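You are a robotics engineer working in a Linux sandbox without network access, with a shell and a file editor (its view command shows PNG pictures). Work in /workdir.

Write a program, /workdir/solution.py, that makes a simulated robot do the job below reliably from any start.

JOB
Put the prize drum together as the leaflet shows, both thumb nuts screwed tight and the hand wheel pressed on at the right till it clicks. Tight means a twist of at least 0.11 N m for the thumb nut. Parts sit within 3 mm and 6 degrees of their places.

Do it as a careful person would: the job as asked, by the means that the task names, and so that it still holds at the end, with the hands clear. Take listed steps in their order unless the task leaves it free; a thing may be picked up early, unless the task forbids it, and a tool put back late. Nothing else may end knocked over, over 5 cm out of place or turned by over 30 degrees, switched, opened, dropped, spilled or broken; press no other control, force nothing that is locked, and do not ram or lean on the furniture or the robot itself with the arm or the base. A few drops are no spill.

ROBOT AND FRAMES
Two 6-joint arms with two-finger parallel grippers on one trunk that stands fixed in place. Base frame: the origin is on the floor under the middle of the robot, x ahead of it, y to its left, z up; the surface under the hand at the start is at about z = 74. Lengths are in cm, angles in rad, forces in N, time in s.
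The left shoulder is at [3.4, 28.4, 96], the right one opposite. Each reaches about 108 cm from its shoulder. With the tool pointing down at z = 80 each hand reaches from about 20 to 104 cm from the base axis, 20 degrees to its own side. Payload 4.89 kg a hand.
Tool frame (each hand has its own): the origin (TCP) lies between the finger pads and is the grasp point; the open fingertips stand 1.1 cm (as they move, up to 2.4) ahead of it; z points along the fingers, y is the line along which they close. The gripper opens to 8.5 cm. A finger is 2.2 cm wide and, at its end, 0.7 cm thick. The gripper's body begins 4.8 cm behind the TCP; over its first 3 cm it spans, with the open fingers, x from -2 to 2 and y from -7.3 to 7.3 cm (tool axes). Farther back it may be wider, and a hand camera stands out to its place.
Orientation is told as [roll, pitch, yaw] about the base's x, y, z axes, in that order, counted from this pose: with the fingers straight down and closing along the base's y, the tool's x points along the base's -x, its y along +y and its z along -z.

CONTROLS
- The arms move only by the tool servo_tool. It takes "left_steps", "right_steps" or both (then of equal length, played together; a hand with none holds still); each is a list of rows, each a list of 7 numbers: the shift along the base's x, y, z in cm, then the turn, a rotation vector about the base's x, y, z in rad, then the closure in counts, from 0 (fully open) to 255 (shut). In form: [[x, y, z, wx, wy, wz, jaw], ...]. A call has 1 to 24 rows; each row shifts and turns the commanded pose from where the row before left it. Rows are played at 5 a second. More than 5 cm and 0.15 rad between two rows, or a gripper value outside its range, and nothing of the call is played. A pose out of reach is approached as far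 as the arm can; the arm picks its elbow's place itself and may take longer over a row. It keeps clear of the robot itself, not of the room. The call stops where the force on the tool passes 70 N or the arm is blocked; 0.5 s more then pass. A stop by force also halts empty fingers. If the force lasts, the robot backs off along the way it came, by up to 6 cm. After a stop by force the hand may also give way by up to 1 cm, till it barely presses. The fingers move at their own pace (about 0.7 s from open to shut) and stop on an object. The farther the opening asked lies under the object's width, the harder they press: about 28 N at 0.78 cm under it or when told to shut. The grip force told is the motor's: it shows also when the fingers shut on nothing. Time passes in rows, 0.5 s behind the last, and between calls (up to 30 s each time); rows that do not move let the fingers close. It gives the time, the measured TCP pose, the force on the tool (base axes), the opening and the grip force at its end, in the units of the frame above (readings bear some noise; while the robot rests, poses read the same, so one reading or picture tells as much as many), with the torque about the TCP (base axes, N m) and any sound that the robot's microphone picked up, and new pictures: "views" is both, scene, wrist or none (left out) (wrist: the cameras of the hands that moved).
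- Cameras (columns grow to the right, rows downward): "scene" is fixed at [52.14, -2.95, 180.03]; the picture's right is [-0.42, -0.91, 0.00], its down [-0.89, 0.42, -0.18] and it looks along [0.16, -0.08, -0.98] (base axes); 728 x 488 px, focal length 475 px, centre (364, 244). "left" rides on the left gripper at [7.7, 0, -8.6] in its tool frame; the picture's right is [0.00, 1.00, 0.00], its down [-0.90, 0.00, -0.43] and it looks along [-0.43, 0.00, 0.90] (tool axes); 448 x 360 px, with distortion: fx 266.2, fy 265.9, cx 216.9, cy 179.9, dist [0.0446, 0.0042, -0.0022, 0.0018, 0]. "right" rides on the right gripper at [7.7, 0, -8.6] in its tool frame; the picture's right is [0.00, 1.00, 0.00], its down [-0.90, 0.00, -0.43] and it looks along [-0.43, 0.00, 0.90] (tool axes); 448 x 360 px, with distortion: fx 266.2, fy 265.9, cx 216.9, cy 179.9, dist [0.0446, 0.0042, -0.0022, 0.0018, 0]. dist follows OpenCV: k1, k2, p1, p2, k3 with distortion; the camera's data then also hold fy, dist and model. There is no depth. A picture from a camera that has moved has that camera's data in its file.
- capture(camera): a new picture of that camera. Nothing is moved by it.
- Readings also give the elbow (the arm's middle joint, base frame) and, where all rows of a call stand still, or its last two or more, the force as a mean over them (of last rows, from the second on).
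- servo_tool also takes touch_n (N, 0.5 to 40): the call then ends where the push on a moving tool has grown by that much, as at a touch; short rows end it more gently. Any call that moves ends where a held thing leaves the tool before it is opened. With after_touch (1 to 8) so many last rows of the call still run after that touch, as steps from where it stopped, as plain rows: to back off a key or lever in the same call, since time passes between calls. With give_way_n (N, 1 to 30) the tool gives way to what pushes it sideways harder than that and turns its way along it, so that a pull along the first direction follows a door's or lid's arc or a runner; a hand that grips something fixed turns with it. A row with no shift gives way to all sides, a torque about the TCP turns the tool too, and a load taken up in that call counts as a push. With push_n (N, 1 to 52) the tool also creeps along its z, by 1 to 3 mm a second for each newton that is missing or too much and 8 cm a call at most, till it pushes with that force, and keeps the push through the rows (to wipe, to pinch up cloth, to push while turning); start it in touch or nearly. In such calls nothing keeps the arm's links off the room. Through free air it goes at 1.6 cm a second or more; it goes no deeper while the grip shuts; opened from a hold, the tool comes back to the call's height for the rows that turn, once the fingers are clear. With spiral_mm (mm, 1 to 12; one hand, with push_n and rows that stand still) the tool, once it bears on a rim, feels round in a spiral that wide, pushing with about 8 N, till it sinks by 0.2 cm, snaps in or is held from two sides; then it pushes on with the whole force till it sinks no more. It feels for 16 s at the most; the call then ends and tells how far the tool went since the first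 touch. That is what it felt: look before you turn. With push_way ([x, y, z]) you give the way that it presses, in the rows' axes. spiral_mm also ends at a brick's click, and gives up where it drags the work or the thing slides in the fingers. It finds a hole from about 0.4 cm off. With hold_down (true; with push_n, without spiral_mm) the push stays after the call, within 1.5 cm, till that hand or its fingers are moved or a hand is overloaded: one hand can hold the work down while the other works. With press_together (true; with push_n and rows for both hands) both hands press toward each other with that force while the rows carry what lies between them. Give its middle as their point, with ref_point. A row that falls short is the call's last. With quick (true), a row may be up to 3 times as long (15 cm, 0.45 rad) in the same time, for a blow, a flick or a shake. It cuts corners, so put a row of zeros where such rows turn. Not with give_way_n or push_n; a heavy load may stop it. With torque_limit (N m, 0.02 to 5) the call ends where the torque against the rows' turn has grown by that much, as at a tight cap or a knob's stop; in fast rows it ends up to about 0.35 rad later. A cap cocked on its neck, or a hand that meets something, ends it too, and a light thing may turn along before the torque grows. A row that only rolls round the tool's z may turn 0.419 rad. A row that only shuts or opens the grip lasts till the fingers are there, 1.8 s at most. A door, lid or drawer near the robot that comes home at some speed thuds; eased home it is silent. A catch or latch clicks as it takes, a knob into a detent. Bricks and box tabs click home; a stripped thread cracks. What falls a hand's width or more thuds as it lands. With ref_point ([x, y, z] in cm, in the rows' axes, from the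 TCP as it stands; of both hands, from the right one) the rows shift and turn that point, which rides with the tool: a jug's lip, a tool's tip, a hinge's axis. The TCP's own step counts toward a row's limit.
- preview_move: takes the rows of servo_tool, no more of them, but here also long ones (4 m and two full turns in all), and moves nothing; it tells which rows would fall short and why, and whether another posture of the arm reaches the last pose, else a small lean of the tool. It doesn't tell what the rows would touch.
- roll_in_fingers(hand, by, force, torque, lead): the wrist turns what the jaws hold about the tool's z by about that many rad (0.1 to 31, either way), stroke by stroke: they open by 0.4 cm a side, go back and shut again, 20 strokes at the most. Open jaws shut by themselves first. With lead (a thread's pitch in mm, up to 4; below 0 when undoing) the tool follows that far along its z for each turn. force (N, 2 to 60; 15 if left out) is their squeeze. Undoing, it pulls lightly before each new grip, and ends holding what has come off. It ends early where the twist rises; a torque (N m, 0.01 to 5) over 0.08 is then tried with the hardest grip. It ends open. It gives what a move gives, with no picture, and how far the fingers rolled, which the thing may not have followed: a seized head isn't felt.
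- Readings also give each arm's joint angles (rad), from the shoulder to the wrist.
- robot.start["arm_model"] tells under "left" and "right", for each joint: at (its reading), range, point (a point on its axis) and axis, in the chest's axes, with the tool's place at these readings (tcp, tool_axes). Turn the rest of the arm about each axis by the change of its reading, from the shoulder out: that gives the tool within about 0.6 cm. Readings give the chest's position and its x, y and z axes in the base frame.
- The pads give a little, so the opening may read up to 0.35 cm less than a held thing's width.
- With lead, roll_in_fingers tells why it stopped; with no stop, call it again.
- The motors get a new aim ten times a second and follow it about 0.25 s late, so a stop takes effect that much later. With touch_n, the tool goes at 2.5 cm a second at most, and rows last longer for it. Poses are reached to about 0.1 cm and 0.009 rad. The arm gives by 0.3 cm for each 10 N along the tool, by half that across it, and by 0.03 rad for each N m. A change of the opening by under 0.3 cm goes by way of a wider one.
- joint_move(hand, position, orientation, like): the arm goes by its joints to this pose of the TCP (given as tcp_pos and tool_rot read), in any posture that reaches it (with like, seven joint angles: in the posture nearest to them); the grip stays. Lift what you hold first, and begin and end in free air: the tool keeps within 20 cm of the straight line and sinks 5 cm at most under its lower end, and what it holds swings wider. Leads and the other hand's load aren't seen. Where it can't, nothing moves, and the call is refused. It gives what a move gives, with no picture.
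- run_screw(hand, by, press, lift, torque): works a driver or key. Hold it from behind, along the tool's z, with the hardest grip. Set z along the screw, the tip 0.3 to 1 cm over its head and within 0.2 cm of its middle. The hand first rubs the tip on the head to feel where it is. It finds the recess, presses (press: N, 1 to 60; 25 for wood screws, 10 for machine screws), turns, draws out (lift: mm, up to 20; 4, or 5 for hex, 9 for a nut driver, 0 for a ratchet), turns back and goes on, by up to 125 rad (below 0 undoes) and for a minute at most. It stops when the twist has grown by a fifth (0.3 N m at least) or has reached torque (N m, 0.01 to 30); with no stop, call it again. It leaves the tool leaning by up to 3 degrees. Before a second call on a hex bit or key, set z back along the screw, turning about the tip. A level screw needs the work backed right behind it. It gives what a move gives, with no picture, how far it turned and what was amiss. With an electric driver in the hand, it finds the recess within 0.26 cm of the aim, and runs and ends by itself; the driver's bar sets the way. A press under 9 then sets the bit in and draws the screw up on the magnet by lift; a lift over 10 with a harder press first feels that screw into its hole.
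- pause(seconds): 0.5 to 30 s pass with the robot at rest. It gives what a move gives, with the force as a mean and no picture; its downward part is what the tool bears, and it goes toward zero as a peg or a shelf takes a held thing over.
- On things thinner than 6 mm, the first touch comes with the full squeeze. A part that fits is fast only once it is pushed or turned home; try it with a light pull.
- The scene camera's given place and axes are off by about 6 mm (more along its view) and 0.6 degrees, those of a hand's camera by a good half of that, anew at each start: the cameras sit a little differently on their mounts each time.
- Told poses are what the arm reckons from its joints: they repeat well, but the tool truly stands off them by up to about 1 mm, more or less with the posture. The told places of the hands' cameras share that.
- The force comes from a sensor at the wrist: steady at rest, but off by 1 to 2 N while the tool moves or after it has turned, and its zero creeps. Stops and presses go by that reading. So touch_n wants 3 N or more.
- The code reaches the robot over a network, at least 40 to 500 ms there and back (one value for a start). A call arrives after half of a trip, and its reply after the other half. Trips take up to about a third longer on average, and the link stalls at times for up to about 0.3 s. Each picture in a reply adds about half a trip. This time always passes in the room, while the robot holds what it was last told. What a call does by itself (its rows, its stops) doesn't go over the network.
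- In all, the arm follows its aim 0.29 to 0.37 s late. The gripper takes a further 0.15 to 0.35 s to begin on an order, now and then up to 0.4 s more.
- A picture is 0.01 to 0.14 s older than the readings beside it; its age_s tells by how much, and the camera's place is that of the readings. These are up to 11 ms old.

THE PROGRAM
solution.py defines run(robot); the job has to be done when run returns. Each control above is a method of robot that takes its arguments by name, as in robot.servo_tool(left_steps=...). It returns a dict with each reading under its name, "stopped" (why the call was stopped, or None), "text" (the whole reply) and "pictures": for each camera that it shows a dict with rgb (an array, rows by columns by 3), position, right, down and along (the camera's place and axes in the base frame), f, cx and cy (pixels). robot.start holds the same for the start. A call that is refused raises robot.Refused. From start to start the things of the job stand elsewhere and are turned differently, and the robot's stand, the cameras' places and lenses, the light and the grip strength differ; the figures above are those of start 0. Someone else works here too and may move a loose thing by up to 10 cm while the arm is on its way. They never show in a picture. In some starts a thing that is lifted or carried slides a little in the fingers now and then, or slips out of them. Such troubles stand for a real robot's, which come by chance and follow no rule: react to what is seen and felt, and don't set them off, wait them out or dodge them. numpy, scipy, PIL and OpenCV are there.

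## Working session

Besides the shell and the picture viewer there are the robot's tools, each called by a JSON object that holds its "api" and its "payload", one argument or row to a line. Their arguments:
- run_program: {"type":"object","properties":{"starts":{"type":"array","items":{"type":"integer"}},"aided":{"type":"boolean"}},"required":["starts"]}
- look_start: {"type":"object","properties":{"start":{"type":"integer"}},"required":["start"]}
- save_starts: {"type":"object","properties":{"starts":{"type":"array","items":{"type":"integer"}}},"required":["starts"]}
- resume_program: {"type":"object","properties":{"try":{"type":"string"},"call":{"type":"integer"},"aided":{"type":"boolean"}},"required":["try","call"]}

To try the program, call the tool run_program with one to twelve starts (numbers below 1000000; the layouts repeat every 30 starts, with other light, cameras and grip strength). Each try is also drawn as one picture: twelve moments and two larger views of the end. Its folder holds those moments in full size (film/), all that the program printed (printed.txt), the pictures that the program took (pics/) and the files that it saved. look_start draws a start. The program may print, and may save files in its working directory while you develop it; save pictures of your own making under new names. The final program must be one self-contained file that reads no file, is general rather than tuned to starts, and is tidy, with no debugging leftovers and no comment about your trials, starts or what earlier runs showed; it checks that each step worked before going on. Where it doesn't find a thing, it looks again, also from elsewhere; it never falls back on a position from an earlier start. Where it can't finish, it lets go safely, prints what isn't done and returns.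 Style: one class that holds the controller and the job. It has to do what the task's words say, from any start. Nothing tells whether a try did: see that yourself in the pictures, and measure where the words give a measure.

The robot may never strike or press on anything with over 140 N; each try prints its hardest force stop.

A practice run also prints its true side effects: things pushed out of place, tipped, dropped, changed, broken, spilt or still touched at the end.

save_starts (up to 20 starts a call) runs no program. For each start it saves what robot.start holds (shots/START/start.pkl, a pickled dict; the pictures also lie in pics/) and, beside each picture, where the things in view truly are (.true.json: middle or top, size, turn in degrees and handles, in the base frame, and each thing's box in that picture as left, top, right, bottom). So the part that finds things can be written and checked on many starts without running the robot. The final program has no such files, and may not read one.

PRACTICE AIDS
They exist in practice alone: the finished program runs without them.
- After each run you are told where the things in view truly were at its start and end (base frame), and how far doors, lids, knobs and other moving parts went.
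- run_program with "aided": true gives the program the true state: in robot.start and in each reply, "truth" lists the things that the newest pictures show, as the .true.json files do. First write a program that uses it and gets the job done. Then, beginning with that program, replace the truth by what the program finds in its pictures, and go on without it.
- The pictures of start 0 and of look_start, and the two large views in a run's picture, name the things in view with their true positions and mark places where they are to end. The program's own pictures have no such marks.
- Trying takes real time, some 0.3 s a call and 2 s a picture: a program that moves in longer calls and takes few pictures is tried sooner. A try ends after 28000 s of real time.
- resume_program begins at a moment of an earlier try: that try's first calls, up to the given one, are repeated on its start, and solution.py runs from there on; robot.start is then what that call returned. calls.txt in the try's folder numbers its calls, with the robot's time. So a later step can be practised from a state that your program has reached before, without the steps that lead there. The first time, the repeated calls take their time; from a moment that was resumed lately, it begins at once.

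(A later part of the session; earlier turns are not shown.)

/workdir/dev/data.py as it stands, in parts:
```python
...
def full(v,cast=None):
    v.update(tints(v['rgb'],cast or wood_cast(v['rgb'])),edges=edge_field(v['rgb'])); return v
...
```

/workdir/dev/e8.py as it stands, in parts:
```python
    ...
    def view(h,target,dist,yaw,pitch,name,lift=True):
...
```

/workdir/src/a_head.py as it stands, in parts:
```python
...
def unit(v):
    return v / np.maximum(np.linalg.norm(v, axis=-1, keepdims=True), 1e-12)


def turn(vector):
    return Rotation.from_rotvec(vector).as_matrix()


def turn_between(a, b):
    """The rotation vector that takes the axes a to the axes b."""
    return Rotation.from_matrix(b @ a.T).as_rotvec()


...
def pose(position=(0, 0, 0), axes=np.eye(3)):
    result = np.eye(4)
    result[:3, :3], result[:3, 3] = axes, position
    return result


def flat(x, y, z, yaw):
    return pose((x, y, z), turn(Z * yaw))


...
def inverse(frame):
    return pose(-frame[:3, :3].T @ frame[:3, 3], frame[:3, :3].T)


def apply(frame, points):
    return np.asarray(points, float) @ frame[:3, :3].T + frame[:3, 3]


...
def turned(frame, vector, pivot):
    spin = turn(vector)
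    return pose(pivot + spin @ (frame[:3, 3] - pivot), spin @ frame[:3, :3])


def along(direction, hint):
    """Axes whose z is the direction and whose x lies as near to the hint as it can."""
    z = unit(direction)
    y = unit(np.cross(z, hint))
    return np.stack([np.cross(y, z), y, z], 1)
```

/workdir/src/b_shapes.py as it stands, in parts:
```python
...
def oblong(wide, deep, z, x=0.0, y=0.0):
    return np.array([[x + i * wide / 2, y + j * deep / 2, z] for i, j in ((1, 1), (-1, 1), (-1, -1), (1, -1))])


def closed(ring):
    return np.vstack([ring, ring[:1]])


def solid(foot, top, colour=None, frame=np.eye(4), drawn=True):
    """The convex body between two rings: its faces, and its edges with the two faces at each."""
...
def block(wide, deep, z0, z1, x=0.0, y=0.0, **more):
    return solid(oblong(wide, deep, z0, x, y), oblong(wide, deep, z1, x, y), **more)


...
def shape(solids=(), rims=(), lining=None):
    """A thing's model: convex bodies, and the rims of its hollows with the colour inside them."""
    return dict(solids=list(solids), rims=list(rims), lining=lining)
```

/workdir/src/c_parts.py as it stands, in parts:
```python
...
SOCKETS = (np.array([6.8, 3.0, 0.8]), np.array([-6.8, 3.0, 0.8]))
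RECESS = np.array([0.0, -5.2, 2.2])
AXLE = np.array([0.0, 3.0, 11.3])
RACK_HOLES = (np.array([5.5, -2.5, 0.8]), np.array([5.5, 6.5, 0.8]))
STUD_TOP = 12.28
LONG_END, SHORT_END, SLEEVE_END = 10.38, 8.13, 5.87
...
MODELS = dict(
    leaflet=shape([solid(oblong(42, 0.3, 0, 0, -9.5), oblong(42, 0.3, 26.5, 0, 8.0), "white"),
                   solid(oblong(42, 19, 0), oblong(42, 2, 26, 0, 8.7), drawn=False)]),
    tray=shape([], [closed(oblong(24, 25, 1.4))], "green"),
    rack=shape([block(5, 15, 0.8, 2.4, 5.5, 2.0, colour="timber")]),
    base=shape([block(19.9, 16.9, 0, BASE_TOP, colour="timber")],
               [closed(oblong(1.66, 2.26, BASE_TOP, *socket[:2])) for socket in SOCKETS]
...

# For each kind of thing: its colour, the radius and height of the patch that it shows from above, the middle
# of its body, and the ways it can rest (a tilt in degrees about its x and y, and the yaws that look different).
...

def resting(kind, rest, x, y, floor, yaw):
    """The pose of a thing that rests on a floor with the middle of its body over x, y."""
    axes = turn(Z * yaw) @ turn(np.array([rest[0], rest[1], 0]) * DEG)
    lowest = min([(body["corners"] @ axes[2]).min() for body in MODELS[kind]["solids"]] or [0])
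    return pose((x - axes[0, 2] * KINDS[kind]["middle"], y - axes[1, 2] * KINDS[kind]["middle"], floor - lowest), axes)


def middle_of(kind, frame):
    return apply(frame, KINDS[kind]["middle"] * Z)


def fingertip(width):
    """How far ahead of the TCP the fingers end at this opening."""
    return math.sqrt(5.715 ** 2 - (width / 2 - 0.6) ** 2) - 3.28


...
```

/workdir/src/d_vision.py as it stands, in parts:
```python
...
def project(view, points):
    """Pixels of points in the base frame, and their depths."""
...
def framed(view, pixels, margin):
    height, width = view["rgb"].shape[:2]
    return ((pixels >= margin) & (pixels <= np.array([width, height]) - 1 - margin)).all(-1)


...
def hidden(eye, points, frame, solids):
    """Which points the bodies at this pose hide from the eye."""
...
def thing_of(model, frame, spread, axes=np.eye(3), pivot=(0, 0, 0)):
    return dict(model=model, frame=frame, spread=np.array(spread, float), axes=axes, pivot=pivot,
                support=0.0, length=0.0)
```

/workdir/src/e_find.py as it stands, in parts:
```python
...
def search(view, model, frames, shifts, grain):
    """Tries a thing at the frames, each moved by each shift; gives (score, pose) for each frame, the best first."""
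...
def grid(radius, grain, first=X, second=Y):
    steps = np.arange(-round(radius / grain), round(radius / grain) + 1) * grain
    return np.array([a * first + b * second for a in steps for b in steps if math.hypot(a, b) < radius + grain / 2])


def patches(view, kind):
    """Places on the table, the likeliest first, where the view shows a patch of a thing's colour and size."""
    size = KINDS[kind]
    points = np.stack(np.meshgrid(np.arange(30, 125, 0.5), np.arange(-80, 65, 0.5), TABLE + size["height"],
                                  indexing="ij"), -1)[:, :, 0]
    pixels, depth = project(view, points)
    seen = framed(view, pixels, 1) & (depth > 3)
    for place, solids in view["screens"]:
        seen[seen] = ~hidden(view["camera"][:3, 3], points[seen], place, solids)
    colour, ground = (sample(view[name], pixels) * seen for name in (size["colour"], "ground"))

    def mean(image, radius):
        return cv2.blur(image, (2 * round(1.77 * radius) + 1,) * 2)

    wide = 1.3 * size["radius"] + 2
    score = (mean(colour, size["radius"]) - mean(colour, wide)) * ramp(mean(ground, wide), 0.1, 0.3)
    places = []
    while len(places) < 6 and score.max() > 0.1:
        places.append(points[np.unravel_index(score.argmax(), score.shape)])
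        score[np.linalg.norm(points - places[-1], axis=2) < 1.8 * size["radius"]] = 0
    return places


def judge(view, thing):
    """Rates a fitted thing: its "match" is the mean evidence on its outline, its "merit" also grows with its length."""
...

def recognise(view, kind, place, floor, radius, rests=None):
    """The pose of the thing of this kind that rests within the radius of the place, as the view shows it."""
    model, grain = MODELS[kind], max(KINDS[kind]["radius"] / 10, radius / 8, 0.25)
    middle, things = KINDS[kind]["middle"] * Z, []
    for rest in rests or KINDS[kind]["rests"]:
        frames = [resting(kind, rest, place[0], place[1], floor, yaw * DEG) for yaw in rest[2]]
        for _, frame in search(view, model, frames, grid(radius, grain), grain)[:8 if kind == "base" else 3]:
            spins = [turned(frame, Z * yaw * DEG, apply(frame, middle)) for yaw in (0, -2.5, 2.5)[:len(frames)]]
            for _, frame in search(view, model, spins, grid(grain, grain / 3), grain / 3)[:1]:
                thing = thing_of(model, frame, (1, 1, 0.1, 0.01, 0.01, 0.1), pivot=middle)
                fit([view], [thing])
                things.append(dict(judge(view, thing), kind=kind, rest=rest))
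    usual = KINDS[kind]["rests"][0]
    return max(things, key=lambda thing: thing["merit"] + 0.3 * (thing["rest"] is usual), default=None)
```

```bash
cd /workdir; python - <<'E'
import re
p='src/b_shapes.py'; s=open(p).read()
s=s.replace('''    return dict(solids=list(solids), rims=list(rims), lining=lining)
''','''    return dict(solids=list(solids), rims=list(rims), lining=lining)


def with_part(model, part, frame):
    """A model with the bodies of another added at this pose."""
    bodies = [solid(*np.split(body["corners"], 2), body["colour"], frame) for body in part["solids"]]
    return dict(model, solids=model["solids"] + bodies)
''')
open(p,'w').write(s)
p='src/c_parts.py'; s=open(p).read()
s=s.replace('''RACK_HOLES = (np.array([5.5, -2.5, 0.8]), np.array([5.5, 6.5, 0.8]))
''','''RACK_HOLES = (4.5 * X, -4.5 * X)
''')
s=s.replace('''    tray=shape([], [closed(oblong(24, 25, 1.4))], "green"),
    rack=shape([block(5, 15, 0.8, 2.4, 5.5, 2.0, colour="timber")]),
''','''    tray=shape([block(25, 26, 0, 0.8, drawn=False)]
               + [block(0.5, 26, 0, 1.4, side * 12.25, 0, drawn=False) for side in (1, -1)]
               + [block(25, 0.5, 0, 1.4, 0, side * 12.75, drawn=False) for side in (1, -1)],
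               [closed(oblong(24, 25, 1.4))], "green"),
    rack=shape([block(15, 5, 0, 1.6, colour="timber")]),
''')
a=s.index('# For each kind of thing'); b=s.index('def resting')
s=s[:a]+'''# For each kind of thing: how many there are; the colour, radius and height of the patch that it shows from above;
# how far from that patch to search for it; the middle of its body; and the ways it can rest, the usual one first
# (a tilt in degrees about its x and y, and the yaws that look different).
KINDS = dict(
    leaflet=dict(count=1, colour="white", radius=12, height=8, search=22, middle=0,
                 rests=[(0, 0, range(-138, -41, 8))]),
    tray=dict(count=2, colour="green", radius=11, height=1, search=6, middle=0, rests=[(0, 0, range(-135, -44, 6))]),
    base=dict(count=1, colour="timber", radius=8, height=2.9, search=5, middle=0, rests=[(0, 0, range(0, 360, 6))]),
    rack=dict(count=1, colour="timber", radius=3.5, height=1.6, search=6, middle=0, rests=[(0, 0, range(0, 180, 6))]),
    post=dict(count=2, colour="brown", radius=1.5, height=1.5, search=4, middle=6.0,
              rests=[(0, 0, range(0, 180, 10)), (90, 0, range(0, 360, 8)), (0, 90, range(0, 360, 8))]),
    drum=dict(count=1, colour="red", radius=3.5, height=7, search=3, middle=0,
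              rests=[(90, 0, range(0, 360, 6)), (49, 0, range(0, 360, 10)), (122, 0, range(0, 360, 10))]),
    dish=dict(count=1, colour="white", radius=2.5, height=2, search=2, middle=1.1,
              rests=[(0, 0, [0]), (76, 0, range(0, 360, 20)), (180, 0, [0])]),
    wheel=dict(count=1, colour="blue", radius=2, height=2.2, search=2, middle=2.1,
               rests=[(0, 0, [0]), (57, 0, range(0, 360, 20)), (180, 0, [0])]),
    nut=dict(count=2, colour="yellow", radius=1.3, height=1.5, search=2, middle=0.9,
             rests=[(0, 0, [0]), (90, 0, range(0, 360, 20)), (180, 0, [0])]))
PARTS = ("post", "drum", "dish", "wheel", "nut")

# The leaflet's steps: a name, the kind of part, its pose on the base, the way out of that place, and how deep it goes.
NUT_RUN = 0.45
STEPS = [("the dish in the recess", "dish", pose(RECESS), Z, 0.6),
         ("the right post in its socket", "post", pose(SOCKETS[0]), Z, 2.0),
         ("the left post in its socket", "post", pose(SOCKETS[1]), Z, 2.0),
         ("the drum in the posts' slots", "drum", pose(AXLE, along(X, Y)), Z, 2.17),
         ("the right thumb nut screwed tight", "nut", pose(SOCKETS[0] + (11.25 + NUT_RUN) * Z), Z, 0.58),
         ("the left thumb nut screwed tight", "nut", pose(SOCKETS[1] + (11.25 + NUT_RUN) * Z), Z, 0.58),
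         ("the hand wheel pressed on", "wheel", pose(AXLE + 9.0 * X, along(X, Y)), X, 1.4)]


'''+s[b:]
s=s.replace('''def middle_of(kind, frame):
    return apply(frame, KINDS[kind]["middle"] * Z)
''','''def middle_of(thing):
    return apply(thing["frame"], KINDS[thing["kind"]]["middle"] * Z)


def floor_under(points, things):
    """The height of the table, a tray's felt or the base's top under these points."""
    height = np.full(np.shape(points)[:-1], TABLE)
    for thing in things:
        if thing["kind"] in ("tray", "base"):
            corner = thing["model"]["solids"][0]["corners"].max(0)
            inside = (np.abs(apply(inverse(thing["frame"]), points)[..., :2]) < corner[:2]).all(-1)
            height = np.where(inside, TABLE + corner[2], height)
    return height
''')
s=s.replace('''    lowest = min([(body["corners"] @ axes[2]).min() for body in MODELS[kind]["solids"]] or [0])''','''    lowest = min((body["corners"] @ axes[2]).min() for body in MODELS[kind]["solids"])''')
open(p,'w').write(s)

p='src/e_find.py'; s=open(p).read()
s=s.replace('''def patches(view, kind):
    """Places on the table, the likeliest first, where the view shows a patch of a thing's colour and size."""
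    size = KINDS[kind]
    points = np.stack(np.meshgrid(np.arange(30, 125, 0.5), np.arange(-80, 65, 0.5), TABLE + size["height"],
                                  indexing="ij"), -1)[:, :, 0]
''','''def patches(view, kind, things):
    """Places among the things, the likeliest first, where the view shows a patch of a kind's colour and size."""
    size = KINDS[kind]
    points = np.stack(np.meshgrid(np.arange(30, 125, 0.5), np.arange(-80, 65, 0.5), 0, indexing="ij"), -1)[:, :, 0]
    points[..., 2] = floor_under(points, things) + size["height"]
''')
a=s.index('def recognise')
s=s[:a]+'''def convincing(thing):
    return thing is not None and thing["match"] > 0.8 and thing["support"] > 0.45


def recognise(view, kind, model, place, floor, radius, rests):
    """The pose of the thing of this kind that rests within the radius of the place, as the view shows it."""
    grain = max(KINDS[kind]["radius"] / 10, radius / 8, 0.25)
    middle, things = KINDS[kind]["middle"] * Z, []
    for rest in rests:
        frames = [resting(kind, rest, place[0], place[1], floor, yaw * DEG) for yaw in rest[2]]
        for _, frame in search(view, model, frames, grid(radius, grain), grain)[:8 if kind == "base" else 3]:
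            spins = [turned(frame, Z * yaw * DEG, apply(frame, middle)) for yaw in (0, -2.5, 2.5)[:len(frames)]]
            for _, frame in search(view, model, spins, grid(grain, grain / 3), grain / 3)[:1]:
                thing = thing_of(model, frame, (1, 1, 0.1, 0.01, 0.01, 0.1), pivot=middle)
                fit([view], [thing])
                things.append(dict(judge(view, thing), kind=kind, rest=rest))
    return max(things, key=lambda thing: thing["merit"] + 0.3 * (thing["rest"] is rests[0]), default=None)


def refind(view, thing, frames, shifts, grain):
    """The thing fitted to the view from where it was, or from the best of these trial poses if that fits better."""
    fits = [dict(thing, frame=frame) for frame in [thing["frame"]]
            + [frame for _, frame in search(view, thing["model"], frames, shifts, grain)[:3]]]
    for trial in fits:
        fit([view], [trial])
        judge(view, trial)
    return max(fits, key=lambda trial: trial["merit"] * (1.05 if trial is fits[0] else 1))


def share_shown(view, thing):
    """How much of a thing lies in a view and is hidden by nothing else."""
    points = apply(thing["frame"], np.vstack([(3 * body["corners"] + body["middle"]) / 4
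                                              for body in thing["model"]["solids"]]))
    pixels, depth = project(view, points)
    seen = framed(view, pixels, 3) & (depth > 3)
    for place, solids in view["screens"]:
        seen[seen] = ~hidden(view["camera"][:3, 3], points[seen], place, solids)
    return seen.mean()
'''
open(p,'w').write(s)
E
cat > src/f_arm.py <<'E'


# ---------------------------------------------------------------------------- the arms

SHOULDER = np.array([6.0, -42.0, 96.0])
UPPER_ARM, FOREARM, WRIST_OFFSET, WRIST_NECK, HAND_LENGTH = 42.5, 39.2, 13.4, 10.0, 24.2
FULL_REACH = 80.8
MIRROR = np.diag([1.0, -1.0, 1.0, 1.0])
DOWN = np.diag([-1.0, 1.0, -1.0])
CAMERA_MOUNT = pose((7.67, 0, -8.66), along(np.array([-0.4303, 0, 0.9027]), Y))
PARKED = dict(left=pose((35, 38, 108), DOWN), right=pose((35, -42, 108), DOWN))
OPEN = 8.5
SLACK = 1.6
STAND_OFF = 7.0
BARRED = 1000.0

# What a hand keeps out of: the robot's trunk, the other arm where it is parked, and the room beyond the table's ends.
KEEP_OUT = {hand: (np.eye(4), [block(34, 56, 0, 110), block(40, 22, 103, 150, 22, -side * 41),
                               block(200, 20, 0, 112, 60, 66), block(200, 20, 0, 112, 60, -92)])
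            for hand, side in (("left", 1), ("right", -1))}


def dot(a, b):
    return (a * b).sum(-1)


def headings(pan):
    ahead = np.stack([np.cos(pan), np.sin(pan), 0 * pan], -1)
    return ahead, np.cross(Z, ahead)


def posture(hand, tools):
    """For poses of a tool: the arm's pan, the reach and height of its wrist, and the wrist's pitch, bend and roll.

    The left arm is reckoned as the right arm's mirror image.
    """
    tools = tools if hand == "right" else MIRROR @ tools @ MIRROR
    x, z = tools[..., :3, 0], tools[..., :3, 2]
    wrist = tools[..., :3, 3] - HAND_LENGTH * z - SHOULDER
    span = np.maximum(np.hypot(wrist[..., 0], wrist[..., 1]), WRIST_OFFSET)
    pan = np.arctan2(wrist[..., 1], wrist[..., 0]) - np.arcsin(WRIST_OFFSET / span)
    ahead, side = headings(pan)
    neck = unit(np.cross(z, side))
    wrist = wrist - WRIST_NECK * neck
    return np.stack([pan, dot(wrist, ahead), wrist[..., 2], np.arctan2(-neck[..., 2], dot(neck, ahead)),
                     np.arccos(np.clip(dot(z, side), -1, 1)),
                     np.arctan2(dot(z, np.cross(x, neck)), -dot(x, neck))], -1)


def arm_at(hand, postures):
    """For a list of postures: the tool's poses, and points along the middle of the wrist and the forearm."""
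    _, reach, height, pitch, bend, roll = postures.T[:, :, None]
    ahead, side = headings(postures[:, 0])
    neck = ahead * np.cos(pitch) - Z * np.sin(pitch)
    z = side * np.cos(bend) + np.cross(side, neck) * np.sin(bend)
    x = -neck * np.cos(roll) - np.cross(z, neck) * np.sin(roll)
    end = SHOULDER + ahead * reach + Z * height
    wrist = end + WRIST_OFFSET * side + WRIST_NECK * neck
    span = np.hypot(reach, height)
    slope = np.arctan2(height, reach) - np.arccos(np.clip(
        (span ** 2 + FOREARM ** 2 - UPPER_ARM ** 2) / (2 * span * FOREARM), -1, 1))
    forearm = ahead * np.cos(slope) + Z * np.sin(slope)
    points = np.stack([wrist, wrist - WRIST_NECK * neck, end + WRIST_OFFSET / 2 * side, end,
                       end - 10 * forearm, end - 20 * forearm], 1)
    tools = np.tile(np.eye(4), (len(postures), 1, 1))
    tools[:, :3] = np.stack([x, np.cross(z, x), z, wrist + HAND_LENGTH * z], -1)
    return (tools, points) if hand == "right" else (MIRROR @ tools @ MIRROR, points * [1, -1, 1])


def strain(postures):
    """How near to their limits these postures take the arm's joints."""
    _, reach, height, pitch, bend, roll = np.moveaxis(postures, -1, 0)
    span = np.hypot(reach, height)
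    nearness = np.stack([(span - 76) / (FULL_REACH - 76), (30 - span) / 8, (np.abs(pitch) - 1.2) / 0.6,
                         (np.abs(bend - math.pi / 2) - 0.7) / 0.5, (np.abs(roll) - 2.5) / 0.45])
    return np.where(nearness.max(0) > 1, BARRED, (2 * np.maximum(nearness, 0) ** 2).sum(0) + 0.05 * roll ** 2)


def hand_spheres(width):
    """Spheres that cover a hand: their places in the tool frame, their radii, and the gap that each should keep."""
    tip, y = fingertip(max(width - SLACK, 0)), width / 2
    finger = ([(x, y + 0.35, tip - 0.35, 0.35, 0.6) for x in (-0.75, 0, 0.75)]
              + [(x, y + 0.55, tip - 1.9, 0.55, 0.8) for x in (-0.6, 0.6)]
              + [(0, y + 1.1, tip - 3.9, 1.3, 1.0), (0, 3.6 + 0.4 * y, -6.0, 2.0, 1.5)])
    body = [(0, 0, -7.3, 2.5, 1.0), (0, 0, -11.5, 4.3, 2), (0, 0, -17, 4.5, 2), (8.2, 0, -9.7, 3.2, 2)]
    return np.array(finger + [(x, -y, *rest) for x, y, *rest in finger] + body)


def distances(points, scenery):
    """How far each point lies at least from the table and from every body, as far as that is near."""
    result = points[..., 2] - TABLE
    for frame, solids in scenery:
        corners = apply(frame, np.vstack([body["corners"] for body in solids]))
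        near = ((points > corners.min(0) - 10) & (points < corners.max(0) + 10)).all(-1)
        local, least = apply(inverse(frame), points[near]), result[near]
        for body in solids:
            outside = np.maximum(body["corners"].min(0) - local, local - body["corners"].max(0)).clip(0)
            gap = np.sqrt(dot(outside, outside))
            close = gap < np.minimum(least, 10)
            faces = (local[close] @ body["normals"].T - body["offsets"]).max(-1)
            least[close] = np.minimum(least[close], np.maximum(gap[close], faces))
        result[near] = least
    return result


def gaps(hand, postures, spheres, scenery):
    """For each posture, the gaps that the hand's spheres and the arm keep, and the gaps that they should keep."""
    tools, arm = arm_at(hand, postures)
    points = np.concatenate([(spheres[:, :3] @ tools[:, :3, :3].transpose(0, 2, 1)) + tools[:, None, :3, 3], arm], 1)
    radii, wanted = np.vstack([spheres[:, 3:], np.tile([5.5, 3.0], (arm.shape[1], 1))]).T
    return distances(points, scenery + [KEEP_OUT[hand]]) - radii, wanted


def difficulty(hand, tools, width, scenery):
    """How awkward and how tight each of these poses is, with the way to it from the stand-off."""
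    worst = np.zeros(len(tools))
    for back in (0, STAND_OFF / 2, STAND_OFF):
        free = worst < BARRED
        postures = posture(hand, tools[free] @ pose(-back * Z))
        cost = strain(postures)
        fine = cost < BARRED
        kept, wanted = gaps(hand, postures[fine], hand_spheres(OPEN if back == STAND_OFF else width), scenery)
        room = (kept / wanted).min(1)
        cost[fine] += np.where(room < 0.15, BARRED, 3 * np.maximum(1 - room, 0) ** 2)
        worst[free] = np.maximum(worst[free], cost)
    return worst


def step_between(a, b):
    return np.r_[b[:3, 3] - a[:3, 3], turn_between(a[:3, :3], b[:3, :3])]


def route(hand, start, goal, spheres, scenery):
    """Poses from the start to the goal: up, across by the arm's joints and down again, as low as is clear."""
    ends, heights = posture(hand, np.array([start, goal])), np.array([start[2, 3], goal[2, 3]])
    best = None
    for level in heights.min() + np.arange(0, 46, 3):
        tops = ends.copy()
        tops[:, 2] += np.maximum(level - heights, 0)
        tops[:, 1] = np.minimum(tops[:, 1], np.sqrt(FULL_REACH ** 2 - tops[:, 2] ** 2))
        gap = min(gaps(hand, np.linspace(*tops, 40), spheres, scenery)[0].min(), 3.0)
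        if best is None or gap > best[0] + 0.1:
            best = gap, tops
        if gap == 3.0:
            break
    path = [start]
    for leg in zip([ends[0], *best[1]], [*best[1], ends[1]]):
        tools = arm_at(hand, np.linspace(*leg, 9))[0]
        steps = np.array([step_between(a, b) for a, b in zip(tools, tools[1:])])
        count = 8 * max(np.linalg.norm(steps[:, :3], axis=1).max() / 3, np.linalg.norm(steps[:, 3:], axis=1).max() / 0.12)
        path += list(arm_at(hand, np.linspace(*leg, math.ceil(count) + 1))[0][1:])
    return path


# ---------------------------------------------------------------------------- grasps

def grasps(width, height, backs, leans, first=np.eye(3), penalty=0.0):
    """Ways to hold a part at this height on its axis: the width held, the tool's pose in its frame, and a cost."""
    return [(width, pose(height * Z, first @ turn(Y * lean * DEG) @ DOWN) @ pose(-back * Z), penalty + 0.4 * rank)
            for lean in leans for rank, back in enumerate(backs)]


def spins(count):
    return np.array([flat(0, 0, 0, 2 * math.pi * k / count) for k in range(count)])


ANY_LEAN = range(-165, 181, 15)
GRASPS = dict(
    dish=grasps(5.4, 2.0, (1.0, 1.5, 2.0), ANY_LEAN),
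    post=[grasp for width, first in ((2.2, np.eye(3)), (1.6, turn(Z * 90 * DEG)))
          for grasp in grasps(width, 9.0, (0.3, 1.9), range(-90, 91, 15), first)],
    drum=[grasp for side in (1, -1) for grasp in grasps(5.0, 0, (3.4,), (-15, 0, 15), turn(X * side * 90 * DEG))],
    nut=grasps(2.7, 0.95, (1.7, 2.0), ANY_LEAN),
    wheel=grasps(4.15, 2.1, (1.0, 1.5), ANY_LEAN))
SPINS = dict(dish=spins(24), post=spins(2), drum=spins(8), nut=spins(24), wheel=spins(24))


def lean_cost(tools, resting_part):
    """Leaning tools cost more, and a part that lies loose is taken with the fingers closing on the level."""
    lean = np.arccos(np.clip(-tools[..., 2, 2], -1, 1))
    aslant = (np.abs(tools[..., 2, 1]) > 0.2) & resting_part
    return np.where((lean > 92 * DEG) | aslant, BARRED, (lean / (45 * DEG)) ** 2)


def grasp_costs(kind, frame, scenery, resting_part=True):
    """What it costs to hold a part at this pose, for each hand, grasp and spin, and the tool's poses."""
    widths, holds, penalties = (np.array(column) for column in zip(*GRASPS[kind]))
    tools = frame @ SPINS[kind][None] @ holds[:, None]
    costs = np.tile(lean_cost(tools, resting_part) + penalties[:, None] / 2, (2, 1, 1))
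    for (k, hand), width in itertools.product(enumerate(HANDS), set(widths)):
        chosen = (costs[k] < 5) & (widths == width)[:, None]
        costs[k][chosen] += difficulty(hand, tools[chosen], width + SLACK, scenery)
    return np.where(costs < 20, costs, BARRED), tools
E
```

```text
(no output)
```

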